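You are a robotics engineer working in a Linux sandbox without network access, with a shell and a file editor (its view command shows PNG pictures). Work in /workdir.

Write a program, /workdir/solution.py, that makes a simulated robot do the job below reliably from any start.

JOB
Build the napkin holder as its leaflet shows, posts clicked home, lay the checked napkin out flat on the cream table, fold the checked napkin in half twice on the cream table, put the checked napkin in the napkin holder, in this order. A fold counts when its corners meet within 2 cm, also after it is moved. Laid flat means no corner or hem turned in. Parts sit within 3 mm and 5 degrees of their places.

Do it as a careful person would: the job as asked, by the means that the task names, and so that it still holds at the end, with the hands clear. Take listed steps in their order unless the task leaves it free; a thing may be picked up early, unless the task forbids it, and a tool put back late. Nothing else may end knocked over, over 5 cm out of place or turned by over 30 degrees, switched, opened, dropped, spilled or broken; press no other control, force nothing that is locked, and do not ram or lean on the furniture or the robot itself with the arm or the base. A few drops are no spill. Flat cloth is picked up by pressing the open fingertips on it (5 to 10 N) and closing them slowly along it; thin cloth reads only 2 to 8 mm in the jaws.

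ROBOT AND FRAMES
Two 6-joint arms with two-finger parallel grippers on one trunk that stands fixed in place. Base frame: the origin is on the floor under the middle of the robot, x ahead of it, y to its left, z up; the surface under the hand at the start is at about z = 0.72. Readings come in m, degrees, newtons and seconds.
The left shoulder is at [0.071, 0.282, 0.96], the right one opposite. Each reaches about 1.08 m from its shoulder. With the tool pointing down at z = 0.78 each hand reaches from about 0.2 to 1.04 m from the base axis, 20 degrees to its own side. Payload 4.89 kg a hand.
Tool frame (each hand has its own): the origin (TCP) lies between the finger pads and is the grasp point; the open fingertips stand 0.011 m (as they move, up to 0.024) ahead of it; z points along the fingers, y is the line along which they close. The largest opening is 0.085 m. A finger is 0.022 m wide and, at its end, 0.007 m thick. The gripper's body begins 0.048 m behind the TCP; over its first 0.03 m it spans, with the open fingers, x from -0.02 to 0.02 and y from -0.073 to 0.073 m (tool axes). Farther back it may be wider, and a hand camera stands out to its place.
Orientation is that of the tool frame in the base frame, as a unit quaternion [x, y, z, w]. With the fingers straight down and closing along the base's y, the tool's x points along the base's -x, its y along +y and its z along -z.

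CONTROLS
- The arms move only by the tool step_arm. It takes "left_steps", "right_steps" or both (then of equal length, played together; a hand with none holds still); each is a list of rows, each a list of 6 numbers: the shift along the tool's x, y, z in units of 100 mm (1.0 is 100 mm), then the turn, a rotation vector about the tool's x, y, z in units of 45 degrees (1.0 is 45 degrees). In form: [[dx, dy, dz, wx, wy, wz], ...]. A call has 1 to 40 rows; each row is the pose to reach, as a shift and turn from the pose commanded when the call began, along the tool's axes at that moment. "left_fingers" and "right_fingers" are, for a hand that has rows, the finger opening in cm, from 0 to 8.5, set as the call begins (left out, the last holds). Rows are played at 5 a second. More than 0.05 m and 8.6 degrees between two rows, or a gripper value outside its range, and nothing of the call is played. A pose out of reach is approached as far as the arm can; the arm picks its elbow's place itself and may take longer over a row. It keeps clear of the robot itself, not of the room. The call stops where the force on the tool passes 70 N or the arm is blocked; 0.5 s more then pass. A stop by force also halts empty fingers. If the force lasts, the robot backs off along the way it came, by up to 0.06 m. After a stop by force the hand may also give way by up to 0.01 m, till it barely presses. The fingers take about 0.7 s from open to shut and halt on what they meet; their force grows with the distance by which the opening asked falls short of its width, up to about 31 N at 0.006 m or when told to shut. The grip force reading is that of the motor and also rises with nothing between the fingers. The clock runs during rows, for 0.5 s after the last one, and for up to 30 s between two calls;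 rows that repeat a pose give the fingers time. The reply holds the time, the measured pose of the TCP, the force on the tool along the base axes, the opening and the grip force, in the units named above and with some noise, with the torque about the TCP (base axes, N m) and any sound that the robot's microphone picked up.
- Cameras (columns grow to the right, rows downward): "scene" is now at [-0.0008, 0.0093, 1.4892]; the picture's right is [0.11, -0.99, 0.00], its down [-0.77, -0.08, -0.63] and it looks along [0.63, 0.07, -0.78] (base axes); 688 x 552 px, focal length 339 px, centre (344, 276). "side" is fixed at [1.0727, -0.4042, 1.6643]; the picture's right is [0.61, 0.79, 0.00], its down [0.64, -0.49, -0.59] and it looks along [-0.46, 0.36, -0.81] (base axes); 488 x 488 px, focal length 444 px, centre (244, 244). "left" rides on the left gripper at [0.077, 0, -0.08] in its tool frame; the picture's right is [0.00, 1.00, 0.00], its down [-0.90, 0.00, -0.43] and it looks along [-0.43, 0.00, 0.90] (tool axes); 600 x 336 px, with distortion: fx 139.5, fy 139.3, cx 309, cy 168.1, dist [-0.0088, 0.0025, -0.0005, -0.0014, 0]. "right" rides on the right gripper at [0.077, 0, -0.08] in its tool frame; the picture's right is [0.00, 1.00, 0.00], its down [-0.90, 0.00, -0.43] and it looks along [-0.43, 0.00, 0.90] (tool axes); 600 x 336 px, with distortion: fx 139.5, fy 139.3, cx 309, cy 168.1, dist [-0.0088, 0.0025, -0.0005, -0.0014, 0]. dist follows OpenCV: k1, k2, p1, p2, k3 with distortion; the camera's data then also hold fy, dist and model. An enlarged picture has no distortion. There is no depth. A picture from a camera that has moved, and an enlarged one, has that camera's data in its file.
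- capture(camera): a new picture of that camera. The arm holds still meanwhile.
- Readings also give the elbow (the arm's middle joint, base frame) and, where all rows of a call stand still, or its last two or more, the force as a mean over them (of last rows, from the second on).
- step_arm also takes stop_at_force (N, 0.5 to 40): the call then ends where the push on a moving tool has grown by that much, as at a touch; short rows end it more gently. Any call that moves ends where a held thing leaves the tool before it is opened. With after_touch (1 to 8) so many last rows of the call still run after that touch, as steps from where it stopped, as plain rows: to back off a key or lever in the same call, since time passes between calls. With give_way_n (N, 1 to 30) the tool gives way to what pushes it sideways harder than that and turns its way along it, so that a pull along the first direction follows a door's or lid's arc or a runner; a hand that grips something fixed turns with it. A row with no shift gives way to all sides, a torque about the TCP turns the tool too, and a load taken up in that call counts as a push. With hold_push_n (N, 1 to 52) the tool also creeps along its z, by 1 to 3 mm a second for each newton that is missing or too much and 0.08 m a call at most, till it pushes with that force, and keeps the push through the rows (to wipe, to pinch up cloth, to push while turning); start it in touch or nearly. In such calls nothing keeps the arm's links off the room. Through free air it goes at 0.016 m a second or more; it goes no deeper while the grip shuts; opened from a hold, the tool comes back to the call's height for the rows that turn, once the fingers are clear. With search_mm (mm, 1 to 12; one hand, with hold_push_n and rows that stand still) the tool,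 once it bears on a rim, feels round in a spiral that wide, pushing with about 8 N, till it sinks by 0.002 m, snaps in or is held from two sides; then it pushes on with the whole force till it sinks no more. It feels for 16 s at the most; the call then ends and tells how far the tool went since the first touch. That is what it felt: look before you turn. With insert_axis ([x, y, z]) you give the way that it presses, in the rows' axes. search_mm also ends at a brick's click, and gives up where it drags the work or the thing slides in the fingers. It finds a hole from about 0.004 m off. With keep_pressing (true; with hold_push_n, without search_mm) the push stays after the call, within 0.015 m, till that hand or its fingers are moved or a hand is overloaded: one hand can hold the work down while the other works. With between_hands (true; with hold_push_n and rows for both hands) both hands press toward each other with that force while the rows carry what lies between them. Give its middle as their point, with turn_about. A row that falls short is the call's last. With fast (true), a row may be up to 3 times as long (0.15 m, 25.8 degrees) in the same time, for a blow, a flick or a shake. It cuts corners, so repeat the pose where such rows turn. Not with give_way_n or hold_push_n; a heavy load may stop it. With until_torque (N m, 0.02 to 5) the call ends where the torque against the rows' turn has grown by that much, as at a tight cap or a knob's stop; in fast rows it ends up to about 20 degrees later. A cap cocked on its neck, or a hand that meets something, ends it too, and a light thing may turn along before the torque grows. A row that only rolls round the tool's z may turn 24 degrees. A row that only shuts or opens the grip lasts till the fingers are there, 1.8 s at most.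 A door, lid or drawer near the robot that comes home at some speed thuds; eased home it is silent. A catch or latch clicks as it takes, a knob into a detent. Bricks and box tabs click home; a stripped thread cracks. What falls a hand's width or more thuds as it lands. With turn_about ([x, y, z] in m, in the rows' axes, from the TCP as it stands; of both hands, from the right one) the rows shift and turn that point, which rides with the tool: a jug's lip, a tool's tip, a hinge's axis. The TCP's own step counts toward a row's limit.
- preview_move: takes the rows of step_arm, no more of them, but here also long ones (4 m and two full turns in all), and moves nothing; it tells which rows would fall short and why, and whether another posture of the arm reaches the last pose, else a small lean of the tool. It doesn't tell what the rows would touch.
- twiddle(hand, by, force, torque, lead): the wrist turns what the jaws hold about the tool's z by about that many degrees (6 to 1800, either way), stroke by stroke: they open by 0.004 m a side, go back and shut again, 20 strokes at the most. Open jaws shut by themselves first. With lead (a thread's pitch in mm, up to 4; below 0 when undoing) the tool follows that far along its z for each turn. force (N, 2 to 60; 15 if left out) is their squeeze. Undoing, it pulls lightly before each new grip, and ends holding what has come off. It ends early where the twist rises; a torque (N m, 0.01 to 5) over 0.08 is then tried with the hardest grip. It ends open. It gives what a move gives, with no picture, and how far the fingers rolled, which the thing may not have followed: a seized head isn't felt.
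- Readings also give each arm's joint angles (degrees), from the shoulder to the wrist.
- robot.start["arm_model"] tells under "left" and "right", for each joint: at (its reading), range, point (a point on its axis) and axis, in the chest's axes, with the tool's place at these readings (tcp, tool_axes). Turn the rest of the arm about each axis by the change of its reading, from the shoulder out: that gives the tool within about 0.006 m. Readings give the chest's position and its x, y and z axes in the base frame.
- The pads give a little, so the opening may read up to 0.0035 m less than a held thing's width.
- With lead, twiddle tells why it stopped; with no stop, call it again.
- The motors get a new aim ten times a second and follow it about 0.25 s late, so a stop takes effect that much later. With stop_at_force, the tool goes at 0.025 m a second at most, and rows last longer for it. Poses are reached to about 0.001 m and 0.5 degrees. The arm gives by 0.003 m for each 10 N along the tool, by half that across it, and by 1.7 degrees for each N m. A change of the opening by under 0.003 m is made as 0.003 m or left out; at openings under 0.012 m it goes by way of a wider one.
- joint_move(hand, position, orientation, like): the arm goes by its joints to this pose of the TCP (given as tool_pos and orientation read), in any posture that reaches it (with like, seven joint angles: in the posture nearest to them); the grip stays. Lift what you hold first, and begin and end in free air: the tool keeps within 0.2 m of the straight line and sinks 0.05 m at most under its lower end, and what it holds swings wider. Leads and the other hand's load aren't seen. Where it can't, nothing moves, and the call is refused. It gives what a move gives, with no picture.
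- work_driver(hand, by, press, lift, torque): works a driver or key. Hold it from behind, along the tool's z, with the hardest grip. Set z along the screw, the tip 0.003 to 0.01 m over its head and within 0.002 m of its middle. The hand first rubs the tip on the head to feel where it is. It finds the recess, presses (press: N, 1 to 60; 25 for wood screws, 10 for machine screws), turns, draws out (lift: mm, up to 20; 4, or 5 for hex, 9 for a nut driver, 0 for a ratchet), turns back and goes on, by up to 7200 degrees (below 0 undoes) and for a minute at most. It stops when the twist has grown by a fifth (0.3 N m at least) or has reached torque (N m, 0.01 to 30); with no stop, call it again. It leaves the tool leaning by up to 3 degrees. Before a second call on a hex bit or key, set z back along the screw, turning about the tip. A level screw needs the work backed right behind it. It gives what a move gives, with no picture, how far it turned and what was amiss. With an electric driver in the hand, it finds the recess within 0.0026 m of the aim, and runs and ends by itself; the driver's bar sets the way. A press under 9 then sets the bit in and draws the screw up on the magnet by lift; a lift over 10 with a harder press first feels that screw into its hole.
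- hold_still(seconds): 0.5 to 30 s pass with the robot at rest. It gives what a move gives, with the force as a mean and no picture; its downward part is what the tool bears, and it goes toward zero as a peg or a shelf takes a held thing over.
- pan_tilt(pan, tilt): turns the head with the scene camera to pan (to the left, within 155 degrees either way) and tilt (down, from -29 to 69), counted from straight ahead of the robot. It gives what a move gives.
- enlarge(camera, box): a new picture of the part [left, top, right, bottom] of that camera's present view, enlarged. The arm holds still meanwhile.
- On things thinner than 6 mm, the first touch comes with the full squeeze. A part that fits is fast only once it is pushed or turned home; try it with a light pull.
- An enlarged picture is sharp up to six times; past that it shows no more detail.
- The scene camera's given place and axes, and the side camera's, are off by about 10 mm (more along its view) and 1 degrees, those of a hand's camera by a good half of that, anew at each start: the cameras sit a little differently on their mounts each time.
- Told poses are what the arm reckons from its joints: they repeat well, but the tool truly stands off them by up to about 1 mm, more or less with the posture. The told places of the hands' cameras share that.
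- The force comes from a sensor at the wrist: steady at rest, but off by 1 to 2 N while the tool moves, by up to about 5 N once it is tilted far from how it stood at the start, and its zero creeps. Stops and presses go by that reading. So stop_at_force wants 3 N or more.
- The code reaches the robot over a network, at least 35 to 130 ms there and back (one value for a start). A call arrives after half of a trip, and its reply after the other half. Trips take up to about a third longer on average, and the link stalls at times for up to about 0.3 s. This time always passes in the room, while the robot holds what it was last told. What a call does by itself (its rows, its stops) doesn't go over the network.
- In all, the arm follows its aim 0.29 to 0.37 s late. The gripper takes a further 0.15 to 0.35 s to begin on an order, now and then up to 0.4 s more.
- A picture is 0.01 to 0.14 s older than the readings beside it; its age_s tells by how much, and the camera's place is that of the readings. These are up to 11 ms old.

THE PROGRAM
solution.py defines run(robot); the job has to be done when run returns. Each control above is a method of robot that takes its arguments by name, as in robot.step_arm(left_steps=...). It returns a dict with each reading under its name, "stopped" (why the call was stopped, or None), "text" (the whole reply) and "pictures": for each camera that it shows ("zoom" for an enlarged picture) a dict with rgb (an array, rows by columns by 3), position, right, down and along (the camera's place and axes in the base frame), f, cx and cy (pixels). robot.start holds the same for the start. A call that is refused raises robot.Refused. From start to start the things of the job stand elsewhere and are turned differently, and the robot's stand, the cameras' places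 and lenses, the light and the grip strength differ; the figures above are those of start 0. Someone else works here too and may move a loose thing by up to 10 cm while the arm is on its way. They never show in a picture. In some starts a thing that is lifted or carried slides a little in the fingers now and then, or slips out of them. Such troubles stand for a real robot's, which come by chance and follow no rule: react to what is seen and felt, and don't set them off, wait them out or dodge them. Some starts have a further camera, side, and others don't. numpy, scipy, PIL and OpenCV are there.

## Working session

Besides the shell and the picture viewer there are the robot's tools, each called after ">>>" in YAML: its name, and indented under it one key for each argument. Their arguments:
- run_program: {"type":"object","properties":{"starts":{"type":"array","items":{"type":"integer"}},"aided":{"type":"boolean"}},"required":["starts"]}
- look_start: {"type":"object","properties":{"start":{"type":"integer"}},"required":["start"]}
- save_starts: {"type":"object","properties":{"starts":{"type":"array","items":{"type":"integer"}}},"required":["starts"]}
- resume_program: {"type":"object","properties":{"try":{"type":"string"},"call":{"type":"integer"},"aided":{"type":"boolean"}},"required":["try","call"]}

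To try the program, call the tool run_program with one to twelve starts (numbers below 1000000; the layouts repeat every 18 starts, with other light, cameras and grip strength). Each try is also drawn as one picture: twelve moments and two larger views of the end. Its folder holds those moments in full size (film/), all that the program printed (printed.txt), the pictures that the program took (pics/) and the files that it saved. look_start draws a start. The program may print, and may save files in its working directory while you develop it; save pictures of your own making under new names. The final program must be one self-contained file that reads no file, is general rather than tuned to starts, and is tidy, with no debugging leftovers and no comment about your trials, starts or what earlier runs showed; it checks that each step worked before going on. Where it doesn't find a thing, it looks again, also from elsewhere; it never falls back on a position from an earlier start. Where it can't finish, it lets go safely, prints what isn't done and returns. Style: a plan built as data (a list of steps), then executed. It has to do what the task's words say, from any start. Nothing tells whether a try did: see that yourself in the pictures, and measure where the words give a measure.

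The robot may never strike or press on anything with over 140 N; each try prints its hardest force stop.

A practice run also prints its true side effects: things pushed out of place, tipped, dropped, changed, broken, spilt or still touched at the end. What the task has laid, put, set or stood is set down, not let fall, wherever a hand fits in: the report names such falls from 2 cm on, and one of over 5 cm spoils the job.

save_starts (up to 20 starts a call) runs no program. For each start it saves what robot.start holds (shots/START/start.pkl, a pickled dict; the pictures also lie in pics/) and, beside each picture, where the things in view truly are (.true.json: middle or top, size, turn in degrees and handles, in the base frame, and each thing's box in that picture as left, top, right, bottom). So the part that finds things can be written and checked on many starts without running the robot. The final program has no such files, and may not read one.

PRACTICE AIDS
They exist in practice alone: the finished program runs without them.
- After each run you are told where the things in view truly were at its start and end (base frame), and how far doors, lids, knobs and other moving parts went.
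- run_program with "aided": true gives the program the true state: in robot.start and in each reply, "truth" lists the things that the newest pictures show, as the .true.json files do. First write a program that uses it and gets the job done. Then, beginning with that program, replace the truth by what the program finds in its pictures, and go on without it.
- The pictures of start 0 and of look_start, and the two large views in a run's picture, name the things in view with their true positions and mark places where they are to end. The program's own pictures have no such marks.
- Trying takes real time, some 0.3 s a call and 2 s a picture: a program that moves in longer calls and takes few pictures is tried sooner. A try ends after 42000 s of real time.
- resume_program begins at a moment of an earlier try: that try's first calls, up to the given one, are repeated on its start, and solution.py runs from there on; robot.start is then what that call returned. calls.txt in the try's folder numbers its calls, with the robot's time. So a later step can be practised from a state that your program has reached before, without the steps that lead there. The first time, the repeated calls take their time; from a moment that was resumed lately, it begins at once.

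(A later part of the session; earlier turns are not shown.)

```bash
cd /workdir; cat src/fold.py
```

```text
# ---------------------------------------------------------------- folding the napkin

FIRM, HALF, STRIPE = 14, 0.156, 0.0064
# Stops as (way from the middle of the folded napkin's place, height, share of the lean).
LANDING = ((-0.17, 0.188, 0), (-0.16, 0.15, 0), (-0.06, 0.109, 0), (0.026, 0.028, 0.57))
Manner = collections.namedtuple("Manner", "width stretch landing leaving")
HALVING = Manner(SIDE, 0.01, LANDING + ((0.057, 0.008, 1),), ((0.09, 0.022, 0.85), (0.082, 0.04, 0.3), (0.07, 0.04, 0)))
QUARTERING = Manner(SIDE / 2, 0.004, LANDING + ((0.057, 0.004, 1), (0.054, 0.008, 1)), ((0.045, 0.06, 0),))
Fold = collections.namedtuple("Fold", "cost holds tools spin way centre lean manner")


def line_pinches(bench, ends, acrosses, gaps=(0.012,)):
    """The ways for both hands to raise a small, even pleat at the two ends of a line."""
    return two_handed(bench, [Hold(end, across, STILL, 0.038) for end, across in zip(ends, acrosses)], gaps)


def swinging(bench, tools, place, spin, height, spread=0.0):
    """The stops that carry the hanging napkin to that place and turn it on the way."""
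    start = held_line(tools)[0]
    for share in np.linspace(0, 1, 2 + int(abs(spin) / 25))[:-1]:
        yield swung(bench, tools, start + share * (at_height(place, TABLE) - start) + UP * height, share * spin, spread=spread)


def fold_course(bench, plan, tools, spread=0.0):
    """The stops that hang the halves up, those that draw them onto the table, the front one underneath, and those
    that take the open fingers off them."""
    def along(path):
        return (swung(bench, tools, plan.centre + plan.way * s + UP * z, plan.spin, plan.way, plan.lean * leaned, spread)
                for s, z, leaned in path)

    lifting = swinging(bench, tools, plan.centre + plan.way * LANDING[0][0], plan.spin, LANDING[0][1], spread)
    return lifting, along(plan.manner.landing), along(plan.manner.leaving)


def best_fold(bench, starts, manner, sequel):
    """The cheapest fold that the arms can do, or None. `starts` holds (cost, holds, tools, front); `sequel` tells the cost
    of the step that follows a fold."""
    blocks, plans, known, best = bench.blocks(), [], {}, None
    for angle, x, y in itertools.product(range(0, 360, 30), (0, -0.04, -0.08, 0.05), (0, -0.05, 0.06, 0.12)):
        way, centre = direction(angle), bench.spot + vec(x, y, 0)
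        foot = rim_of(centre + way * LANDING[0][0], way, 0, manner.width)
        if min(clearance(bench, rim_of(centre, way, HALF + 0.01, manner.width), blocks[1:]), leeway(foot, blocks[1:])) > 0.01:
            for (cost, holds, tools, front), lean in itertools.product(starts, (35, 20)):
                spin = wrap(angle - heading(front))
                if abs(spin) < 115:
                    cost += 2 * norm(centre - bench.spot) + abs(spin) * manner.width / 33 + abs(wrap(angle, 90)) / 200 + (35 - lean) / 20
                    plans.append(Fold(cost, holds, tools, spin, way, centre, lean, manner))
    for plan in sorted(plans, key=lambda plan: plan.cost):
        if best is not None and plan.cost > best.cost - 0.1:
            break
        key = id(plan.centre)
        if plan.cost + known.get(key, 0) < (best.cost if best else np.inf) and passes(
                bench, plan.tools, itertools.chain(*fold_course(bench, plan, plan.tools)), blocks):
            if key not in known:
                known[key] = sequel(plan)
            if plan.cost + known[key] < (best.cost if best else np.inf):
                best = plan._replace(cost=plan.cost + known[key])
    return best


def first_fold(bench, napkin):
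    starts = []
    for k in range(2):
        a, b, c, d = np.roll(napkin.corners, -k, 0)
        ends = np.array([a + b, d + c]) / 2
        inward = unit(ends[1] - ends[0]) * 0.03
        for cost, holds, tools in line_pinches(bench, ends + (inward, -inward), (unit(b - a), unit(c - d)), (0.012, 0.07)):
            starts += [(0.5 * cost, holds, tools, np.cross(UP, inward) * sense) for sense in (1, -1)]

    def sequel(plan):
        pinches = line_pinches(bench, plan.centre + np.outer((1, -1), plan.way) * (HALF / 2 - 0.015), [np.cross(UP, plan.way)] * 2)
        return 2 * max(0.05, min((cost for cost, _, _ in pinches), default=np.inf) - 0.7)

    return best_fold(bench, starts, HALVING, sequel)


def second_starts(bench, napkin):
    middle, long, short = napkin.box()
    ends = np.array([np.mean([napkin.edge(middle + short * k, long * sense) for k in (-0.3, 0.3)], axis=0) for sense in (1, -1)])
    edges = np.array([napkin.edge(ends.mean(0), short * sense) for sense in (1, -1)])
    inward, across = unit(edges[1] - edges[0]) * 0.012, unit(ends[0] - ends[1])
    return [(0.7 * cost, holds, tools, np.cross(UP, inward) * sense)
            for cost, holds, tools in line_pinches(bench, edges + (inward, -inward), (across, across), (0.012, 0.045)) for sense in (1, -1)]


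def second_fold(bench, napkin):
    """The same grip has to take the napkin on into the holder."""
    def sequel(plan):
        *_, tools = fold_course(bench, plan, plan.tools)[2]
        return 0 if any(stowings(bench, [(0, None, tools, plan.way)])) else np.inf

    starts = [(plan.cost, *start[1:]) for start in second_starts(bench, napkin) for plan in itertools.islice(stowings(bench, [start]), 1)]
    return best_fold(bench, starts, QUARTERING, sequel)


def stripe_offset(view, point, across, along):
    """How far from the point, along `across`, the clearest white stripe lies, or None; it is looked at over the stretch `along`."""
    offsets = np.arange(-0.024, 0.0245, 0.001)
    places = point + np.outer(offsets, across)[:, None] + np.outer(np.linspace(0, 1, 15), along)
    profile = ndimage.gaussian_filter1d(np.median(view.sample(view.project(places), view.logs[..., 0]), axis=1), 1.5)
    ridge = profile[7:-7] - np.maximum(profile[:-14], profile[14:])
    weights = np.maximum(ridge - ridge.max() / 2, 0)
    return float(offsets[7:-7] @ weights / weights.sum()) if ridge.max() > 0.12 else None


def centred(bench, napkin, hand, tool, hold):
    """The tool pose moved along its closing line, so that the napkin's middle line lies midway between the fingers. That line
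    is the edge of the middle stripe which faces the white hem."""
    inward = unit(napkin.middle - hold.point)
    offset = stripe_offset(bench.eyes[hand].look(area(hold.point, 0.06, 0)), hold.point, hold.across, inward * 0.025)
    white = np.sign(napkin.paleness(hold.across) - napkin.paleness(-hold.across))
    note('centred', hand, offset, round(napkin.paleness(hold.across) - napkin.paleness(-hold.across), 2))
    return tool if offset is None else shifted(tool, hold.across * (offset + white * STRIPE / 2))


def take_fold(bench, napkin, plan):
    """Pinch all the napkin's layers as the plan says; tells the ways in which its open sides will face once it is turned."""
    if plan is None:
        raise Spoilt("the napkin does not lie as it should, or not within reach")
    holds, hems = plan.holds, bench.hems
    dbg_plan('fold', plan.tools)
    note('plan', round(plan.cost, 2), 'spin', round(plan.spin), 'way', round(heading(plan.way)), plan.lean)
    hover(bench, plan.tools, holds)
    check_unmoved(bench, "left", napkin)
    tools = {hand: centred(bench, napkin, hand, tool, holds[hand]) for hand, tool in plan.tools.items()}
    # Coming down on a slant, the fingertips lay the edge of the first fold over outward.
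    caught = pinch(bench, tools, holds, *(FIRM, -hems[0] * 0.008) if hems else (PUSH, STILL))
    dbg_hands(bench, 'shut', HANDS)
    if not caught:
        iron_out(bench, HANDS, napkin.middle)
        raise Trouble("the fingers did not catch the cloth")
    bench.hems = []
    return [turn(UP, plan.spin) @ hem for hem in hems]


def press_flat(bench, way):
    """Press the pleat under the fingertips down, which leans that way."""
    bench.rig.stay(HANDS, 1, fingers=0.004)
    tools = {hand: touching(at_height(apply(tool, UP * TIP), TABLE), tool[:3, :3]) for hand, tool in present(bench, HANDS).items()}
    press_on(bench, tools, PUSH, way * 0.008)
    move_hands(bench, [raised(present(bench, HANDS), 0.06)], 0.12)


def fold(bench, napkin, plan):
    """Pinch up the middle line, so that the halves hang together, draw them onto the table and open the fingers; tells the
    stops that lead on from there."""
    hems, tools = take_fold(bench, napkin, plan), present(bench, HANDS)
    carry(bench, [next(fold_course(bench, plan, tools)[0])], 0.12)
    lifting, landing, leaving = map(list, fold_course(bench, plan, tools, draw_taut(bench, plan.manner.stretch)))
    dbg_hands(bench, 'hang', HANDS[:1 + len(hems)])
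    bench.napkin, bench.trail = plan.centre, -plan.way
    carry(bench, lifting[1:] + landing, 0.1)
    dbg_hands(bench, 'down', HANDS[:1])
    release(bench, 0.022)
    dbg_hands(bench, 'loose', HANDS[:1 + len(hems)])
    bench.hems = hems + [-plan.way]
    return leaving


def halved(bench, napkin):
    return len(bench.hems) == 1 and napkin.measures(SIDE, SIDE / 2, OVER)


def see_half(bench):
    napkin = last_seen(bench)
    if not halved(bench, napkin):
        raise Spoilt("the halves do not meet")
    return napkin


OVER = 0.04


def fold_once(bench):
    napkin = last_seen(bench)
    plan = first_fold(bench, napkin) if napkin.flat else None
    move_hands(bench, fold(bench, napkin, plan), 0.1)
    press_flat(bench, plan.way)
    lift_off(bench, HANDS)
    bench.seen = see_half(bench)


def fold_again(bench):
    """The open fingers stay about the fold, ready to take it on to the holder."""
    napkin = see_half(bench)
    bench.onward = fold(bench, napkin, second_fold(bench, napkin))
    bench.rig.stay(HANDS, 10)


# ---------------------------------------------------------------- putting it away

# Stops as (way from the holder's middle, height, lean).
OVER_WALL = ((-0.165, 0.22, 0), (-0.165, 0.175, 0), (-0.1, 0.16, 10), (-0.03, 0.112, 20))
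INTO_HOLDER = ((0.022, 0.064, 20), (0.052, 0.036, 12), (0.066, 0.022, 4))
OUT_OF_HOLDER = ((0.07, 0.034, 2), (0.076, 0.066, 0), (0.076, 0.14, 0))
Stowing = collections.namedtuple("Stowing", "cost tools spin way shift")


def stow_course(bench, plan):
    """The stops that hang the folded napkin up before the holder, those that draw it over its side, which bends its end back,
    those that lay it down, and those that take the open fingers off it."""
    def along(path):
        return (swung(bench, plan.tools, middle + plan.way * s + UP * z, plan.spin, plan.way, lean, slack=30) for s, z, lean in path)

    middle = at_height(bench.holder[:3, 3], TABLE)
    lifting = swinging(bench, plan.tools, middle + plan.way * OVER_WALL[0][0], plan.spin, OVER_WALL[0][1])
    return itertools.chain(lifting, along(OVER_WALL[:1])), along(OVER_WALL[1:]), along(INTO_HOLDER), along(OUT_OF_HOLDER)


def with_holder_slid(bench, shift):
    imagined = copy.copy(bench)
    imagined.holder = shifted(bench.holder, shift)
    return imagined


def stowings(bench, starts, shifts=(STILL,)):
    """The ways, cheapest first, to take the napkin from one of the starts into the holder, slid by one of the shifts."""
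    plans = []
    for (cost, _, tools, front), k, shift in itertools.product(starts, range(4), shifts):
        way = direction(heading(bench.holder[:3, 0]) + 90 * k)
        stretch = max(norm((bench.holder[:3, 3] + shift + way * 0.07 - bench.rig.arms[hand].root)[:2]) for hand in tools)
        # Other things may lie close behind the holder and to its right.
        spin, crowded = wrap(heading(way) - heading(front)), max(0, way[1], -way[0])
        if abs(spin) < 115:
            cost += abs(spin) / 200 + 1.5 * crowded + 0.15 * np.count_nonzero(shift) + norm(shift) + 6 * max(0, stretch - 0.91)
            plans.append(Stowing(cost, tools, spin, way, shift))
    for plan in sorted(plans, key=lambda plan: plan.cost):
        imagined = with_holder_slid(bench, plan.shift)
        if passes(imagined, plan.tools, itertools.chain(*stow_course(imagined, plan)), imagined.blocks()):
            yield plan


def holder_shifts(bench, napkin):
    """The ways to slide the holder toward the robot's middle that keep it on the table and off the napkin."""
    yield STILL
    for x, y in itertools.product((0, -0.04, -0.08, -0.11), (0.06, 0.12, 0.17, 0.22, 0.27)):
        imagined = with_holder_slid(bench, vec(x, y, 0))
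        plate = rim_of(imagined.holder[:3, 3], imagined.holder[:3, 0], *SLAB.half[:2] * 2)
        if min(inside(bench.table, plate).min() + 0.02, leeway(plate, bench.fixtures()[1:])) > 0.003 \
                and not on_holder(imagined, napkin.rim, 0.03).any():
            yield vec(x, y, 0)


def best_shift(bench, napkin):
    """How the holder is to be slid so that the halved napkin can be folded and taken on into it, or None."""
    plans = stowings(bench, second_starts(bench, napkin), list(holder_shifts(bench, napkin)))
    return next((plan.shift for plan in plans if second_fold(with_holder_slid(bench, plan.shift), napkin)), None)


def fetch_holder(bench):
    """Turn the halved napkin lengthwise, so that the hands work side by side, and slide the holder to where both reach it."""
    napkin = see_half(bench)
    askew = wrap(heading(napkin.box()[1]), 180)
    shift = best_shift(bench, napkin) if abs(askew) < 25 else None
    if shift is None:
        turn_napkin(bench, napkin, pivot(bench), -askew)
        napkin = see_half(bench)
        shift = best_shift(bench, napkin)
    note('plan fetch', shift)
    if shift is None:
        raise Spoilt("the hands cannot take the napkin from there to the holder")
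    for seat, way in ((NEAR_SLAT, AHEAD), (LEFT_SLAT, LEFT)):
        if shift @ way:
            pull_holder(bench, seat, shift * way)
    if not shift.any():
        check_holder(bench)
    bench.seen = napkin


def stowed(bench, napkin):
    return napkin.measures(SIDE / 2, SIDE / 2, OVER) and on_holder(bench, napkin.rim, -0.015).all()


def put_away(bench):
    """Shut the fingers on the last fold again and lay the napkin in the holder."""
    rising, hems, bench.onward = bench.onward, bench.hems, None
    plan = rising and next(stowings(bench, [(0, None, rising[-1], -hems[-1])]), None)
    note('plan', plan and (round(plan.cost, 2), round(plan.spin), round(heading(plan.way))))
    if not plan or not shut(bench, HANDS):
        raise Spoilt("the fingers have lost the fold")
    dbg_hands(bench, 'shut', HANDS)
    lifting, crossing, landing, leaving = map(list, stow_course(bench, plan))
    bench.hems = []
    carry(bench, rising + lifting, 0.1)
    dbg_hands(bench, 'hang', HANDS[:1])
    track_holder(copy.copy(bench), [bench.eyes["right"].look(holder_box(bench))])
    carry(bench, crossing, 0.1)
    bench.napkin = at_height(bench.holder[:3, 3], TABLE)
    carry(bench, landing, 0.025, stop_at_force=15)
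    dbg_hands(bench, 'in', HANDS)
    release(bench, 0.022)
    move_hands(bench, leaving, 0.1)
    bench.hems = [turn(UP, plan.spin) @ hem for hem in hems]
    lift_off(bench, HANDS)
    if not stowed(bench, see_napkin(bench)):
        raise Spoilt("the napkin does not lie neatly in the holder")
    dbg_corner(bench)
    dbg_again()
```

```bash
cd /workdir; cat src/flat.py
```

```text
# ---------------------------------------------------------------- turning the napkin on the table

def pivot(bench):
    """The place near the free spot where the napkin has most room to turn."""
    blocks = bench.blocks()[1:]
    return max((bench.spot + vec(-x, y, 0) for x, y in itertools.product((0, 0.02, 0.04), (0, 0.04, 0.08))),
               key=lambda place: min(leeway(place[None], blocks), 0.24) - 0.3 * norm(place - bench.spot))


def stroke_course(bench, tools, place, spin):
    return (swung(bench, tools, place, spin * share) for share in np.linspace(0, 1, 2 + int(abs(spin) / 15)))


def best_stroke(bench, depth, middle, place, angle):
    """The holds and tools with which both hands can turn the napkin by the largest share of the angle, and that share.
    `depth` tells how far points, counted from the napkin's middle, lie inside it."""
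    blocks = bench.blocks()
    for strokes, radius, skew, closing in itertools.product((1, 2, 3, 4), (0.11, 0.08), (0, 20, -20, 40, -40, 60, -60), (0, 90)):
        spin = angle / strokes
        line = 90 - spin / 2 + skew
        offsets = np.outer((radius, -radius), direction(line))
        if abs(spin) / 2 + abs(skew) < 85 and depth(offsets).min() > 0.022 and inside(bench.table, middle + offsets).min() > 0.03:
            holds = {hand: Hold(middle + offset, direction(line + closing), STILL, NARROW) for hand, offset in zip(HANDS, offsets)}
            for _, tools in takes(bench, holds):
                if passes(bench, tools, stroke_course(bench, tools, place, spin), blocks):
                    return holds, tools, spin
    raise Trouble("the hands cannot turn the napkin")


def turn_napkin(bench, napkin, place, angle):
    """Press both hands on the napkin, slide it to that place and turn it there, stroke by stroke."""
    middle, done = at_height(napkin.middle, TABLE), 0.0
    bench.turns += 1
    while middle is not place or abs(angle - done) > 1:
        holds, tools, spin = best_stroke(
            bench, lambda offsets: napkin.depth(napkin.middle + offsets @ turn(UP, done)), middle, place, angle - done)
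        dbg_plan('turn', tools)
        note('plan turn', round(angle), round(spin), place[:2])
        hover(bench, tools, holds)
        press_on(bench, tools, PUSH)
        level = at_height(place, np.mean([fingertips(bench, hand)[2] for hand in HANDS]))
        glide(bench, list(stroke_course(bench, present(bench, HANDS), level, spin)), 0.07, hold_push_n=PUSH)
        move_hands(bench, [raised(present(bench, HANDS), 0.06)], 0.12)
        lift_off(bench, HANDS)
        middle, done, bench.napkin = place, done + spin, place
        bench.hems = [turn(UP, spin) @ hem for hem in bench.hems]
        bench.trail = None if bench.trail is None else turn(UP, spin) @ bench.trail


# ---------------------------------------------------------------- laying the napkin out flat

LIGHT, NEARLY = 1.7, 0.87
Drape = collections.namedtuple("Drape", "drop span length width")
CONE, TRIANGLE, SQUARE = Drape(0.42, 0, 0.45, 0.18), Drape(0.235, 0.42, 0.25, 0.46), Drape(0.3, 0.29, SIDE, SIDE)
# The stops that draw the napkin onto the table, as (share of the way, share of the drop).
DRAWING = ((0.24, 0.93), (0.52, 0.62), (0.76, 0.35), (1, 0.11), (0.99, 0.02))
# A grasp with a `twist` can be had only once the napkin is turned by that angle.
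Grasp = collections.namedtuple("Grasp", "cost shape holds front twist", defaults=(None,))
Landing = collections.namedtuple("Landing", "cost way centre run scraped")
Round = collections.namedtuple("Round", "cost grasp tools spin landing")


def beak_hold(tip, inset=0.028):
    """A pinch that folds the tip along its middle."""
    return Hold(tip.place - tip.out * inset, np.cross(UP, tip.out), STILL, 0.05)


def corner_hold(tip, inset=0.035):
    """A pinch in which the outer finger draws a corner inward."""
    return Hold(tip.place - tip.out * inset, -tip.out, -tip.out * 0.023, 0.046)


def hem_grasps(bench, napkin, cost, holds, front):
    """The napkin hangs open from the two ends of a hem. They are taken as they lie or after the napkin is turned."""
    for pair in either_hand(*holds):
        yield Grasp(cost, SQUARE, pair, front)
    for way in (0, -90):
        twist, place = wrap(way - heading(front)), pivot(bench)
        spin = turn(UP, twist)
        moved = (hold._replace(point=place + spin @ (hold.point - napkin.middle), across=spin @ hold.across, drag=spin @ hold.drag)
                 for hold in holds)
        for pair in either_hand(*moved):
            yield Grasp(cost + 0.15 + abs(twist) / 1500 + 0.4 * bench.turns, SQUARE, pair, direction(way), twist)


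def square_grasps(bench, napkin, stubborn):
    """What is turned in falls open if it hangs at the bottom, so the hem with the truest corners is taken. A corner that
    stays tucked under can be swept out once the napkin is laid on its other face."""
    corners, tips = napkin.corners, napkin.tips()
    inset = variant('inset', (0.035, 0.03))
    gaps = [norm(tip.place - corner) + max(0, abs(tip.angle - 100) - 12) / 1200 for tip, corner in zip(tips, corners)]
    for k in range(4):
        if max(gaps[k], gaps[k - 1]) < 0.085:
            holds = [corner_hold(tip, inset) if tip.angle > 70 else beak_hold(tip) for tip in (tips[k], tips[k - 1])]
            cost, front = 16 * (gaps[k] + gaps[k - 1]), unit(corners[k] - corners[k - 3])
            yield from hem_grasps(bench, napkin, cost, holds, front)
            if stubborn and napkin.share > NEARLY:
                yield from hem_grasps(bench, napkin, cost - 1.5, holds, -front)


def triangle_grasps(bench, napkin, ends):
    """Where the napkin lies folded from corner to corner, its short sides are hems, and the upper of its two apexes is wanted.
    Which kind of pinch leaves the lower one behind depends on the weave, so they are tried in turn."""
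    up = unit(np.cross(UP, ends[0].place - ends[1].place))
    up *= np.sign(up @ (napkin.middle - ends[0].place))
    apex = napkin.tip(up)
    hold = (corner_hold, beak_hold)[len(bench.missed) % 2](napkin.top_corner(apex))._replace(single=True)
    for end, far_end in (ends, ends[::-1]):
        side = apex.place - end.place
        if side @ up > 0.165 and apex.angle < 135 and 0.24 < norm(side) < 0.35:
            cost, front = 0.7 + 6 * abs(SIDE - norm(side)) + max(0, end.angle - 65) / 60, unit(np.cross(UP, side))
            yield from hem_grasps(bench, napkin, cost, (hold, beak_hold(end)), front * np.sign(front @ (end.place - far_end.place)))


def chord_grasps(bench, napkin):
    """A cone has a corner at each end, and hung from these it becomes a triangle."""
    longest = max((direction(angle) for angle in range(0, 180, 10)), key=lambda way: np.ptp(napkin.rim @ way))
    ends = sorted((napkin.tip(way) for way in (longest, -longest)), key=lambda end: -end.place[1])
    chord = ends[0].place - ends[1].place
    if norm(chord) < 0.36:
        return []
    sides = list(triangle_grasps(bench, napkin, ends)) if 0.38 < napkin.share < 0.65 else []
    cost, holds = 1.9 + 8 * max(0, 0.42 - norm(chord)) + 0.8 * bool(sides), dict(zip(HANDS, map(beak_hold, ends)))
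    return sides + [Grasp(cost, TRIANGLE, holds, unit(np.cross(UP, chord)) * sense) for sense in (1, -1)]


def within_walls(bench, hold):
    """The hold, moved off the holder's sides if it lies on the plate."""
    if not on_holder(bench, hold.point):
        return hold
    return hold._replace(point=apply(bench.holder, apply(np.linalg.inv(bench.holder), hold.point).clip(-0.04, 0.04)))


def cone_grasps(bench, napkin):
    """Hung from any tip, the napkin becomes a cone; if no tip can be had, its middle has to do. Where cones do not open
    it, its layers have to be parted."""
    single = bench.rounds[-2:] == [CONE, CONE] and len(bench.missed) < 3
    knot = napkin.plan.places(np.argwhere(napkin.stripes).mean(0)) if napkin.stripes.any() else napkin.middle
    tips = {tuple(tip.place.round(2)): tip for tip in (napkin.tip(direction(angle)) for angle in range(0, 360, 10))}
    deepest = napkin.plan.places(np.unravel_index(napkin.depths.argmax(), napkin.depths.shape))
    for hand, tip in itertools.product(HANDS, tips.values()):
        free = norm(tip.place - knot) if bench.trail is None else (tip.place - napkin.middle) @ bench.trail
        yield Grasp(3.9 - 4 * min(free, 0.25) + max(0, tip.angle - 85) / 60, CONE, {hand: beak_hold(tip)._replace(single=single)}, tip.out)
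    for hand, way in itertools.product(HANDS, (AHEAD, LEFT)):
        yield Grasp(8, CONE, {hand: within_walls(bench, beak_hold(Tip(deepest, way, 360), 0))}, way)


def unfolding_grasps(bench, napkin):
    """A folded napkin falls open when it is lifted by its top layer, on the side where its hems lie."""
    front = unit(sum(bench.hems))
    if len(bench.hems) == 1:
        tips = (napkin.tip(unit(front + np.cross(UP, front) * side)) for side in (1, -1))
        return hem_grasps(bench, napkin, 0, [corner_hold(tip, 0.045)._replace(single=True) for tip in tips], front)
    tip, misses = napkin.tip(front), len(bench.missed)
    holds = corner_hold(tip), beak_hold(tip, 0.06), corner_hold(tip, 0.1), beak_hold(tip, 0.12)
    hold = within_walls(bench, holds[misses % 4])._replace(single=misses < 4)
    return [Grasp(0, CONE, {hand: hold}, front) for hand in HANDS]


def grasps_on(bench, napkin):
    """The ways to take the napkin, best first. What has been tried in vain since the last cone counts for less."""
    tried = list(itertools.takewhile(lambda shape: shape is not CONE, bench.rounds[::-1]))
    found = [*cone_grasps(bench, napkin), *chord_grasps(bench, napkin), *(unfolding_grasps(bench, napkin) if bench.hems else ()),
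             *(square_grasps(bench, napkin, bench.nearly >= 2) if napkin.share > 0.56 else ())]

    def cost(grasp):
        missed = sum(shape is grasp.shape and (grasp.twist is not None or norm(hold.point - place) < 0.03)
                     for hold in grasp.holds.values() for shape, place in bench.missed)
        again = grasp.shape is SQUARE and tried[:1] == [SQUARE] and bench.trail is not None \
            and turn(UP, grasp.twist or 0) @ bench.trail @ grasp.front < -0.7
        return (grasp.cost + 0.4 * missed + (1.3 * (napkin.share < 0.7) + 0.1 * again) * tried.count(grasp.shape)
                + 4 * (grasp.shape is not SQUARE and napkin.share > 0.75))

    def on_table(hold):
        return inside(bench.table, hold.point + np.outer((-0.03, 0.03), hold.across)).min() > 0.008

    return sorted((grasp._replace(cost=cost(grasp)) for grasp in found if all(map(on_table, grasp.holds.values()))),
                  key=lambda grasp: grasp.cost)


def landings(bench, shape):
    """Where and which way that shape could be drawn onto the table; over its edge is best, which scrapes the cloth smooth."""
    blocks = bench.blocks()[1:]
    for angle, x, y, drag in itertools.product(range(0, 360, 30), (0, -0.04, 0.04), (0, 0.07, 0.14), (0.17, 0.13, 0.09, 0.05, 0.01)):
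        way, centre, run = direction(angle), bench.spot + vec(x, y, 0), shape.length / 2 + drag
        foot, rim = rim_of(centre - way * run, way, 0, shape.width), rim_of(centre, way, shape.length, shape.width)
        overhang = -inside(bench.table, foot)
        scraped = bool(overhang.min() > 0.015)
        if (drag < 0.1 or scraped and shape is SQUARE) and (shape is not CONE or overhang.max() < 0) \
                and clearance(bench, rim, blocks) > 0.005 and leeway(foot, blocks) > 0.015:
            askew = abs(wrap(angle, 90)) / 300 if shape is SQUARE else abs(wrap(angle - 90 * (shape is CONE), 180)) / 100
            yield Landing(1.2 * norm(centre - bench.spot) + max(3 * (0.09 - drag), (drag - 0.09) / 2) + askew
                          + (0.35 if shape is SQUARE else 0.15) * (not scraped) + 5 * max(0, 0.07 - leeway(rim, blocks)),
                          way, centre, run, scraped)


def course(bench, plan, tools, spread=0.0):
    """The stops that hang the napkin up and those that draw it onto the table."""
    shape, (_, way, centre, run, scraped) = plan.grasp.shape, plan.landing
    start, hang = held_line(tools)[0], centre - way * run
    top, length = max(0.33, shape.drop + 0.075), run + shape.length / 2 - 0.035
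    lifting = (swung(bench, tools, start + along * (hang - start) + UP * z * top, plan.spin * spun, spread=-0.006)
               for along, z, spun in ((0.02, 0.18, 0), (0.1, 0.5, 0.1), (0.35, 0.85, 0.4), (0.7, 1, 0.75), (1, 1, 1)))
    laying = (swung(bench, tools, hang + way * along * length + UP * z * shape.drop, plan.spin, spread=spread)
              for along, z in ((0, 1.13),) + ((0, 0.88),) * scraped + DRAWING)
    return lifting, laying


def feasible(bench, plan, start, stops, blocks):
    """Can the hands pass the stops and then open on the table?"""
    stops, kept = itertools.tee(stops)
    if not passes(bench, start, stops, blocks):
        return False
    ends = {hand: shifted(tool, ironing(tool, plan.landing.centre)) for hand, tool in list(kept)[-1].items()}
    return all(bench.room(hand, tool, IRON, blocks[1:]) > 0 for tools in (ends, withdrawn(ends)) for hand, tool in tools.items())


def rounds_for(bench, grasp, places):
    """All the rounds that begin with that grasp, feasible or not."""
    for (cost, tools), landing in itertools.product(takes(bench, grasp.holds), places):
        spin = wrap(heading(landing.way) - heading(grasp.front))
        if abs(spin) < (180 if len(tools) == 1 else 115 if grasp.twist is None else 5):
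            yield Round(grasp.cost + 0.1 * cost + landing.cost + abs(spin) / 700, grasp, tools, spin, landing)


def best_round(bench, napkin):
    """The cheapest round that the arms can do."""
    blocks, best = bench.blocks(), None
    places = {shape: list(landings(bench, shape)) for shape in (CONE, TRIANGLE, SQUARE)}
    for grasp in grasps_on(bench, napkin):
        limit = np.inf if best is None else best.cost
        if grasp.cost > limit:
            break
        for plan in sorted((plan for plan in rounds_for(bench, grasp, places[grasp.shape]) if plan.cost < limit), key=lambda plan: plan.cost):
            tools = dragged(plan.tools, grasp.holds)
            if feasible(bench, plan, tools, itertools.chain(*course(bench, plan, tools, 0.01)), blocks):
                best = plan
                break
    if best is None:
        raise Trouble("no hand reaches the napkin")
    return best


def catch(bench, napkin, hand, tool, hold):
    """Pinch with one hand, with a wider bite each time that the cloth does not buckle; tells whether it has what it wants."""
    inward = unit(at_height(napkin.middle - hold.point, 0))
    for wider in (0, 0.01, 0.02):
        bite = hold.bite + wider
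        start = shifted(tool, inward * wider / 2 + tool[:3, 2] * (tip_reach(hold.bite) - tip_reach(bite)))
        if wider:
            glide(bench, [raised({hand: start}, 0.07)], 0.12, fingers=bite)
        caught = pinch(bench, {hand: start}, {hand: hold._replace(drag=hold.drag * bite / hold.bite)},
                       LIGHT if hold.single and not wider else PUSH)
        if caught and not (hold.single and bench.rig.opening(hand) > TWO_LAYERS):
            return True
        iron_out(bench, [hand], napkin.middle)
        if caught:
            break
    return False


def take_up(bench, napkin, plan):
    shape, holds = plan.grasp.shape, plan.grasp.holds
    hover(bench, plan.tools, holds)
    for hand in sorted(holds, key=lambda hand: not holds[hand].single):
        if not catch(bench, napkin, hand, plan.tools[hand], holds[hand]):
            bench.missed.append((shape, holds[hand].point))
            if bench.pinches:
                iron_out(bench, bench.pinches, napkin.middle)
            raise Trouble("the fingers did not catch the cloth as they should")
    bench.missed, bench.hems, bench.turns = [], [], 0
    bench.rounds.append(shape)
    bench.flipped = shape is SQUARE and (held_line(plan.tools)[0] - napkin.middle) @ plan.grasp.front < 0
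    bench.nearly *= not bench.flipped
    return present(bench, plan.tools)


def spread_out(bench, napkin, plan):
    """One round: pinch the napkin up, let it hang, taut if from two hands, and draw it onto the table."""
    shape, landing = plan.grasp.shape, plan.landing
    dbg_round(plan)
    tools, spread = take_up(bench, napkin, plan), 0.0
    carry(bench, list(course(bench, plan, tools)[0]), 0.2)
    if len(tools) == 2:
        slack = max(0.01, shape.span / 2 - norm(held_line(tools)[1]))
        most = next((most for most in (slack, slack / 2) if feasible(
            bench, plan, present(bench, tools), course(bench, plan, tools, most)[1], bench.blocks())), 0.01)
        spread = draw_taut(bench, most + 0.008) - 0.008
        dbg_hang(bench)
    bench.napkin, bench.trail = landing.centre, -landing.way
    carry(bench, list(course(bench, plan, tools, spread)[1]), 0.16)
    dbg_hands(bench, 'laid', list(tools) if shape is SQUARE else [])
    iron_out(bench, list(tools), landing.centre)
    lift_off(bench, tools)


def sweeps(bench, napkin):
    """Holds for the places where the cloth falls short of its square: one fingertip holds it down while the other strokes
    outward over what is turned in. Much that is missing lies underneath, and would only be creased, unless the napkin has
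    just been turned over."""
    gaps, points, holds = napkin.gaps(), [], []
    faults = [gap for gap, blunt in zip(gaps, napkin.bluntness()) if gap[0] > 0.007 and blunt + gap[0] / 3 > 0.006]
    for gap, point, out in sorted(faults + [gap for gap in gaps[4:] if gap[0] > 0.012], key=lambda gap: -gap[0]):
        ray = point - np.outer(np.arange(np.clip(2 * gap + 0.012, 0.068, 0.13), 0.2, 0.002) - NARROW / 2, out)
        start = ray[np.argmax(napkin.depth(ray) > 0.015)]
        worthwhile = gap < 0.036 and napkin.share > 0.9 or bench.flipped and (point - napkin.middle) @ bench.trail > 0
        if all(norm(point - taken) > 0.07 for taken in points):
            points.append(point)
            if worthwhile and inside(bench.table, point) > 0:
                holds.append(Hold(start, out, out * (WIDE - NARROW) / 2, NARROW, WIDE))
    return holds[:6]


def pulls(bench, napkin):
    """If the napkin lies askew, the turn in which both hands draw its shorter diagonal out."""
    short, long = sorted(napkin.corners[:2] - napkin.corners[2:], key=norm)
    skew, centre = norm(long) - norm(short), napkin.corners.mean(0)
    holds = [Hold(centre + out * 0.13, np.cross(UP, out), out * (skew / 4 + 0.002), NARROW, NARROW) for out in (unit(short), -unit(short))]
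    note('skew', round(skew, 3))
    return [option[1:] for option in two_handed(bench, holds)[:1]] if skew > 0.02 and napkin.share > 0.92 else []


def well_placed(bench, napkin):
    return inside(bench.table, napkin.corners).min() > 0.003 and not (napkin.flat and first_fold(bench, napkin) is None)


def smooth(bench, napkin):
    """Sweep out what is turned in and pull the napkin square, for as long as that helps."""
    before = np.inf
    while napkin.share > (0.78 if bench.flipped else 0.9):
        note('blunt', (1000 * napkin.bluntness()).round(), napkin.flat, 'flipped' * bool(bench.flipped))
        if napkin.share > 0.9 and not well_placed(bench, napkin):
            turn_napkin(bench, napkin, bench.spot + napkin.middle - napkin.corners.mean(0),
                        -wrap(heading(napkin.corners[0] - napkin.corners[1]), 90))
            napkin, bench.turns = see_napkin(bench), 0
        missing, holds, pull = sum(max(0, gap) for gap, _, _ in napkin.gaps()), sweeps(bench, napkin), pulls(bench, napkin)
        if not holds + pull or missing > 0.8 * before:
            break
        for share, tools in itertools.chain(shared_out(bench, holds), pull):
            dbg_plan('sweep', tools)
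            hover(bench, tools, share)
            press_on(bench, tools, PUSH)
            move_hands(bench, [dragged(present(bench, tools), share)], 0.015,
                       fingers=max(hold.end for hold in share.values()), hold_push_n=PUSH)
            move_hands(bench, [raised(present(bench, tools), 0.06)], 0.12)
            lift_off(bench, tools)
        napkin, before = see_napkin(bench), missing
        if napkin.flat and napkin.share > 0.975 and well_placed(bench, napkin):
            break
    bench.nearly += napkin.share > NEARLY
    return napkin


def lay_flat(bench):
    """Spread and smooth the napkin, round by round, till its whole square shows within reach."""
    bench.rounds, bench.missed, bench.turns, bench.nearly, smoothed = [], [], 0, 0, None
    for _ in range(40):
        dbg_cap()
        try:
            napkin = last_seen(bench)
            if smoothed != len(bench.rounds):
                smoothed = len(bench.rounds)
                napkin = smooth(bench, napkin)
            if napkin.flat and well_placed(bench, napkin):
                bench.seen, bench.hems, bench.missed, bench.flipped = napkin, [], [], False
                return
            plan = best_round(bench, napkin)
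            if plan.grasp.twist is None:
                spread_out(bench, napkin, plan)
            else:
                turn_napkin(bench, napkin, pivot(bench), plan.grasp.twist)
        except Trouble as trouble:
            note('TROUBLE', trouble)
            free_hands(bench)
    raise Trouble("the napkin does not come flat")
```

```bash
cd /workdir; cat src/core.py src/main.py src/room.py
```

```text
import collections
import copy
import functools
import itertools
import re

import cv2
import numpy as np
from scipy import ndimage, optimize
from scipy.spatial.transform import Rotation

HANDS = ("left", "right")
SIDES = {"left": 1, "right": -1}
TABLE = 0.72
AHEAD, LEFT, UP = np.eye(3)
DOWN = np.diag([-1.0, 1.0, -1.0])
TIP = 0.024


class Trouble(Exception):
    """A step did not work out."""


class Spoilt(Trouble):
    """The napkin has to be laid out anew."""


# ---------------------------------------------------------------- geometry

def other(hand):
    return HANDS[hand == "left"]


def vec(*values):
    return np.array(values, float)


def norm(v):
    return float(np.linalg.norm(v))


def unit(v):
    return np.asarray(v, float) / max(norm(v), 1e-12)


def at_height(p, z):
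    return vec(p[0], p[1], z)


def heading(v):
    return float(np.degrees(np.arctan2(v[1], v[0])))


def direction(degrees):
    return vec(np.cos(np.radians(degrees)), np.sin(np.radians(degrees)), 0)


def wrap(degrees, period=360.0):
    return (degrees + period / 2) % period - period / 2


def rotation(rotvec):
    return cv2.Rodrigues(np.asarray(rotvec, float))[0]


def turn(axis, degrees):
    return rotation(unit(axis) * np.radians(degrees))


def pose(position, axes=None):
    frame = np.eye(4)
    frame[:3, 3] = position
    if axes is not None:
        frame[:3, :3] = axes
    return frame


def shifted(frame, shift):
    return pose(frame[:3, 3] + shift, frame[:3, :3])


def apply(frame, points):
    return np.asarray(points) @ frame[:3, :3].T + frame[:3, 3]


def facing(yaw, tilt=0.0, lean=0.0):
    """Tool axes: fingers down and the camera's back towards `yaw`; `tilt` swings the fingertips
    forward about the closing line, `lean` swings them to the left."""
    return turn(UP, yaw) @ turn((1, 0, 0), lean) @ turn((0, 1, 0), -tilt) @ DOWN


def swing_and_yaw(axes):
    pivot = np.cross(-UP, axes[:, 2])
    swing = unit(pivot) * np.arctan2(norm(pivot), -axes[2, 2])
    return swing, heading(-(rotation(-swing) @ axes)[:, 0])


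# ---------------------------------------------------------------- the arms

class Arm:
    """Closed-form inverse kinematics of one arm, elbow up, from the robot's own arm model."""

    def __init__(self, name, start):
        model = start["arm_model"][name]
        points = np.array(model["point"]) + start["chest position"]
        across = unit(model["axis"][1])
        flat = [p - across * (p @ across) for p in points]
        self.mirror = vec(1, -1 if name == "left" else 1, 1)
        self.root = points[0]
        self.upper, self.fore = norm(flat[3] - flat[1]), norm(flat[4] - flat[3])
        self.side = abs((points[5] - points[0]) @ across)
        self.wrist = abs((points[6] - points[5]) @ unit(model["axis"][5]))
        self.hand = abs((np.array(model["tcp"]) - model["point"][5]) @ unit(model["axis"][6]))
        self.limits = np.delete(np.array(model["range"]), 2, 0)

    def solve(self, frame):
        """Joint angles and the places of shoulder, elbow, forearm's end and two wrist joints."""
        x, z = frame[:3, 0] * self.mirror, frame[:3, 2] * self.mirror
        centre = (frame[:3, 3] - self.root) * self.mirror - z * self.hand
        if np.hypot(*centre[:2]) < self.side + 0.05:
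            return None
        pan = heading(centre) - np.degrees(np.arcsin(self.side / np.hypot(*centre[:2])))
        out, across = direction(pan), direction(pan + 90)
        link = unit(np.cross(z, across))
        end = centre - link * self.wrist - across * self.side
        bend = (end @ end - self.upper ** 2 - self.fore ** 2) / (2 * self.upper * self.fore)
        if abs(bend) >= 1:
            return None
        elbow = np.arccos(bend)
        lift = np.arctan2(end @ out, end[2]) - np.arctan2(self.fore * np.sin(elbow), self.upper + self.fore * bend)
        pitch = np.degrees(lift + elbow) - wrap(np.degrees(np.arctan2(link @ out, link[2])) - 90)
        roll = np.degrees(np.arctan2(np.cross(x, link) @ z, -x @ link))
        angles = vec(pan, np.degrees(lift), np.degrees(elbow), pitch, np.degrees(np.arccos(z @ across)), roll)
        knee = self.upper * (out * np.sin(lift) + UP * np.cos(lift))
        places = np.array([across * self.side, knee, end, end + across * self.side, centre])
        return angles, places * self.mirror + self.root

    def margin(self, frame):
        """Degrees left to the nearest joint limit or singular posture; below 0 if out of reach."""
        solution = self.solve(frame)
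        if solution is None:
            return -90.0
        q = solution[0]
        return float(min((q - self.limits[:, 0]).min(), (self.limits[:, 1] - q).min(),
                         q[2] - 10, q[4] - 20, 160 - q[4]))

    def yaw(self, frame):
        """The tool's yaw, counted so that a straight change of it keeps the last joint in range."""
        yaw = swing_and_yaw(frame[:3, :3])[1]
        solution = self.solve(frame)
        rough = heading(frame[:3, 3] - self.root) if solution is None else \
            (solution[0][0] - solution[0][5]) * self.mirror[1]
        return rough + wrap(yaw - rough)

    def line(self, begin, end):
        """The pose as a function of the share of the way, and the turn in degrees."""
        swings = [swing_and_yaw(f[:3, :3])[0] for f in (begin, end)]
        yaws = [self.yaw(f) for f in (begin, end)]

        def between(s):
            axes = rotation(swings[0] + s * (swings[1] - swings[0])) @ facing(yaws[0] + s * (yaws[1] - yaws[0]))
            return pose(begin[:3, 3] + s * (end[:3, 3] - begin[:3, 3]), axes)

        stops = [between(s)[:3, :3] for s in np.linspace(0, 1, 5)]
        return between, 4 * max(np.degrees(Rotation.from_matrix(a.T @ b).magnitude())
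                                for a, b in zip(stops, stops[1:]))


class Rig:
    """The robot's calls, in poses of the base frame."""

    def __init__(self, robot):
        self.robot = robot
        self.state, self.snaps = dict(robot.start), 0
        self.arms = {hand: Arm(hand, robot.start) for hand in HANDS}

    def call(self, name, **arguments):
        reply = getattr(self.robot, name)(**arguments)
        self.state.update(reply)
        self.snaps += bool(re.search(r"heard:.*(snap|click)", reply["text"]))
        return reply

    def tool(self, hand):
        return pose(self.state[hand + "_tool_pos"], Rotation.from_quat(self.state[hand + "_orientation"]).as_matrix())

    def place(self, hand):
        return np.array(self.state[hand + "_tool_pos"])

    def force(self, hand):
        return np.array(self.state[hand + "_ft_force"])

    def opening(self, hand):
        return self.state[hand + "_opening"]

    def rows(self, paths, speed):
        """Cut the hands' paths, which have equally many stops, into rows that they play together."""
        rows = {hand: [] for hand in paths}
        last = {hand: self.tool(hand) for hand in paths}
        for stops in zip(*paths.values()):
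            goal = dict(zip(paths, stops))
            lines = {hand: self.arms[hand].line(last[hand], goal[hand]) for hand in paths}
            count = max(max(norm(goal[h][:3, 3] - last[h][:3, 3]) * 5 / speed, lines[h][1] / 8.2) for h in paths)
            count = max(1, int(np.ceil(count - 0.02)))
            for hand in paths:
                rows[hand] += [lines[hand][0](k / count) for k in range(1, count + 1)]
            last = goal
        return rows

    def follow(self, paths, speed=0.24, fingers=None, rest=0, **options):
        """Move along straight pieces at `speed` (m/s); `fingers` is an opening in m."""
        rows = self.rows(paths, speed)
        rows = {hand: frames + frames[-1:] * rest for hand, frames in rows.items()}
        origin = {hand: self.tool(hand) for hand in paths}
        for first in range(0, len(next(iter(rows.values()))), 40):
            arguments = dict(options)
            for hand, frames in rows.items():
                steps = [np.linalg.inv(origin[hand]) @ frame for frame in frames[first:first + 40]]
                arguments[hand + "_steps"] = [
                    np.r_[s[:3, 3] * 10, Rotation.from_matrix(s[:3, :3]).as_rotvec() * 4 / np.pi].tolist()
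                    for s in steps]
                origin[hand] = origin[hand] @ steps[-1]
                if fingers is not None:
                    arguments[hand + "_fingers"] = 100 * float(fingers)
            reply = self.call("step_arm", **arguments)
            # Cloth that only brushes off a finger ends a call too; the opening tells afterwards what is still held.
            parted = re.search(r"row (\d+).*left the tool", reply["stopped"] or "")
            if parted:
                return self.follow({hand: frames[first + int(parted[1]) - 1:] for hand, frames in rows.items()}, speed, fingers, **options)
            if reply["stopped"]:
                break
        return reply

    def move(self, hand, *stops, **options):
        return self.follow({hand: stops}, **options)

    def nudge(self, hand, shift, **options):
        return self.move(hand, shifted(self.tool(hand), shift), **options)

    def stay(self, hands, rows=2, fingers=None, **options):
        for hand in [hands] if isinstance(hands, str) else hands:
            options[hand + "_steps"] = [[0.0] * 6] * rows
            if fingers is not None:
                options[hand + "_fingers"] = 100 * float(fingers)
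        return self.call("step_arm", **options)


# ---------------------------------------------------------------- the plan

Step = collections.namedtuple("Step", "name action arguments recovery attempts")


def recover_napkin(bench):
    bench.seen = bench.onward = None
    free_hands(bench)


FRESH_START = Step("slide the holder aside", clear_spot, (), recover_napkin, 4)
PLAN = [
    Step("find the base and its parts", get_bearings, (), None, 3),
    Step("click the far left post home", fit_part, (("post", 0),), sort_out_parts, 6),
    Step("click the far right post home", fit_part, (("post", 3),), sort_out_parts, 6),
    Step("click the near left post home", fit_part, (("post", 1),), sort_out_parts, 6),
    Step("click the near right post home", fit_part, (("post", 2),), sort_out_parts, 6),
    Step("slide the left slat in", fit_part, (LEFT_SLAT,), sort_out_parts, 6),
    Step("slide the right slat in", fit_part, (RIGHT_SLAT,), sort_out_parts, 6),
    Step("slide the near slat in", fit_part, (NEAR_SLAT,), sort_out_parts, 6),
    Step("slide the far slat in", fit_part, (FAR_SLAT,), sort_out_parts, 6),
    Step("find room for the napkin", choose_spot, (), None, 3),
    FRESH_START,
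    Step("lay the napkin out flat", lay_flat, (), recover_napkin, 2),
    Step("fold the napkin in half", fold_once, (), recover_napkin, 10),
    Step("bring the holder near", fetch_holder, (), recover_napkin, 10),
    Step("fold the napkin in half again", fold_again, (), recover_napkin, 10),
    Step("put the napkin in the holder", put_away, (), recover_napkin, 8),
    Step("take the hands away", draw_back, (HANDS,), None, 2),
]


def work_through(bench, mishaps):
    """Carry the plan out, with new attempts where a step fails; tells the steps that are not done."""
    failures, index, recovery = collections.Counter(), 0, None
    while index < len(PLAN):
        step = PLAN[index]
        try:
            if recovery is not None:
                recovery(bench)
            note('STEP', step.name, round(time.time() - T0))
            step.action(bench, *step.arguments)
            index, recovery = index + 1, None
        except mishaps as trouble:
            print(f"{step.name}: {trouble}")
            note('TROUBLE', trouble)
            failures[step.name] += 1
            index, recovery = PLAN.index(FRESH_START) if isinstance(trouble, Spoilt) else index, step.recovery
            if failures[step.name] >= step.attempts:
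                break
    return PLAN[index:]


def run(robot):
    bench, mishaps = Bench(robot), (Trouble, robot.Refused)
    try:
        undone = work_through(bench, mishaps)
    except TimeUp:
        return print('TIME UP')
    for let_go_of in (put_back, free_hands) if undone else ():
        try:
            let_go_of(bench)
        except mishaps as trouble:
            print(f"letting go: {trouble}")
    print("Not done: " + "; ".join(step.name for step in undone) if undone else "Done.")


# ---------------------------------------------------------------- a place for the napkin

def bare_cells(view, plan):
    """Where the view shows smooth table or the napkin."""
    maps = colour_maps(view)
    grain = np.hypot(*np.gradient(cv2.GaussianBlur(view.logs[..., 1], (0, 0), 0.8)))
    napkin = ndimage.binary_opening(plan.draw(view, maps["napkin"]) > 0.5, iterations=2)
    glare = view.rgb.min(2) > 175
    smooth = plan.draw(view, np.maximum(maps["table"], glare) * ramp(grain, 0.05, 0.025)) > 0.5
    return ndimage.binary_opening(smooth | ndimage.binary_dilation(napkin, iterations=10), np.ones((13, 13)))


def survey(bench):
    """Find how far the things behind the holder reach; tells how far the holder can slide to the right."""
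    holder = bench.holder[:3, 3]
    plan = Plan(holder, 0.9, 0.005)
    places = plan.grid()
    free = on_holder(bench, places, 0.035)
    for y in (-0.35, 0, 0.4):
        view = look_down(bench, at_height(holder + LEFT * y, TABLE), 0.5)
        free |= bare_cells(view, plan)
        dbg(view, 'map')
    taken = ~ndimage.binary_closing(free, iterations=3) & (inside(bench.table, places) > 0.04)
    taken = places[ndimage.binary_opening(taken, np.ones((5, 5)))] - holder
    behind = taken[(taken[:, 0] > 0.12) & (taken[:, 0] < 0.26) & (np.abs(taken[:, 1]) < 0.45)] + holder
    if len(behind):
        bench.back, bench.back_end = max(bench.back, behind[:, 0].min()), behind[:, 1].max() + 0.02
    beside = taken[(np.abs(taken[:, 0]) < 0.1) & (taken[:, 1] < 0)]
    return min(0.45, -beside[:, 1].max(initial=-1) - SLAB.half[0] - 0.02)


def leeway(points, blocks):
    """How far the points on the table stay from the blocks."""
    return room_around(np.c_[points[:, :2], np.full(len(points), TABLE + 0.01), np.zeros(len(points))], blocks)


def clearance(bench, points, blocks):
    """How far the points on the table stay from its edge and from the blocks."""
    return min(inside(bench.table, points).min(), leeway(points, blocks))


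def rim_of(middle, along, length, width):
    """Points round a rectangle whose length lies along that way."""
    spots = np.array([(a, b) for a in (-0.5, 0, 0.5) for b in (-0.5, 0, 0.5)])
    return middle + spots @ (along * length, np.cross(UP, along) * width)


def strain(bench, spot):
    """How awkward it is for the arms to work on a napkin that is spread out about the spot."""
    total = 0.0
    for hand, side in SIDES.items():
        near, far = (norm(at_height(spot + vec(x, side * SIDE / 2, 0) - bench.rig.arms[hand].root, 0))
                     for x in (-SIDE / 2, SIDE / 2))
        total += (max(0, far - 0.8) / 0.1) ** 2 + (max(0, 0.45 - near) / 0.07) ** 2
    return total + (max(0, 0.57 - spot[0]) / 0.06) ** 2 + (max(0, abs(spot[1]) - 0.05) / 0.12) ** 2


def choose_spot(bench):
    """Choose a free spot for the napkin that both hands reach, and a berth for the holder to the right of it."""
    bench.heap = None
    check_holder(bench)
    run, holder, blocks = survey(bench), bench.holder[:3, 3], bench.fixtures()[1:]

    def cost(spot):
        shift = max(0, holder[1] - spot[1] + 0.43)
        spare = clearance(bench, rim_of(spot, AHEAD, SIDE, SIDE + 0.08), blocks)
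        if spare < 0.01 or shift > run + 0.07:
            return np.inf
        return strain(bench, spot) + shift + 20 * max(0, shift - run) + 40 * max(0, 0.035 - spare)

    bench.spot = min(Plan(holder, 0.6, 0.015).grid().reshape(-1, 3), key=cost)
    if cost(bench.spot) == np.inf:
        raise Trouble("there is no room on the table for the napkin")
    shift = np.clip(holder[1] - bench.spot[1] + 0.43, 0, run)
    bench.berth = holder - LEFT * shift - AHEAD * min(0.03, shift / 4)
    note('room', bench.spot, 'run', run, 'shift', shift, 'back', bench.back, bench.back_end, 'holder', holder)


def clear_spot(bench):
    shift = at_height(np.minimum(bench.berth - bench.holder[:3, 3], 0), 0)
    if shift[1] < -0.025:
        bench.seen = None
        pull_holder(bench, RIGHT_SLAT, shift)
```

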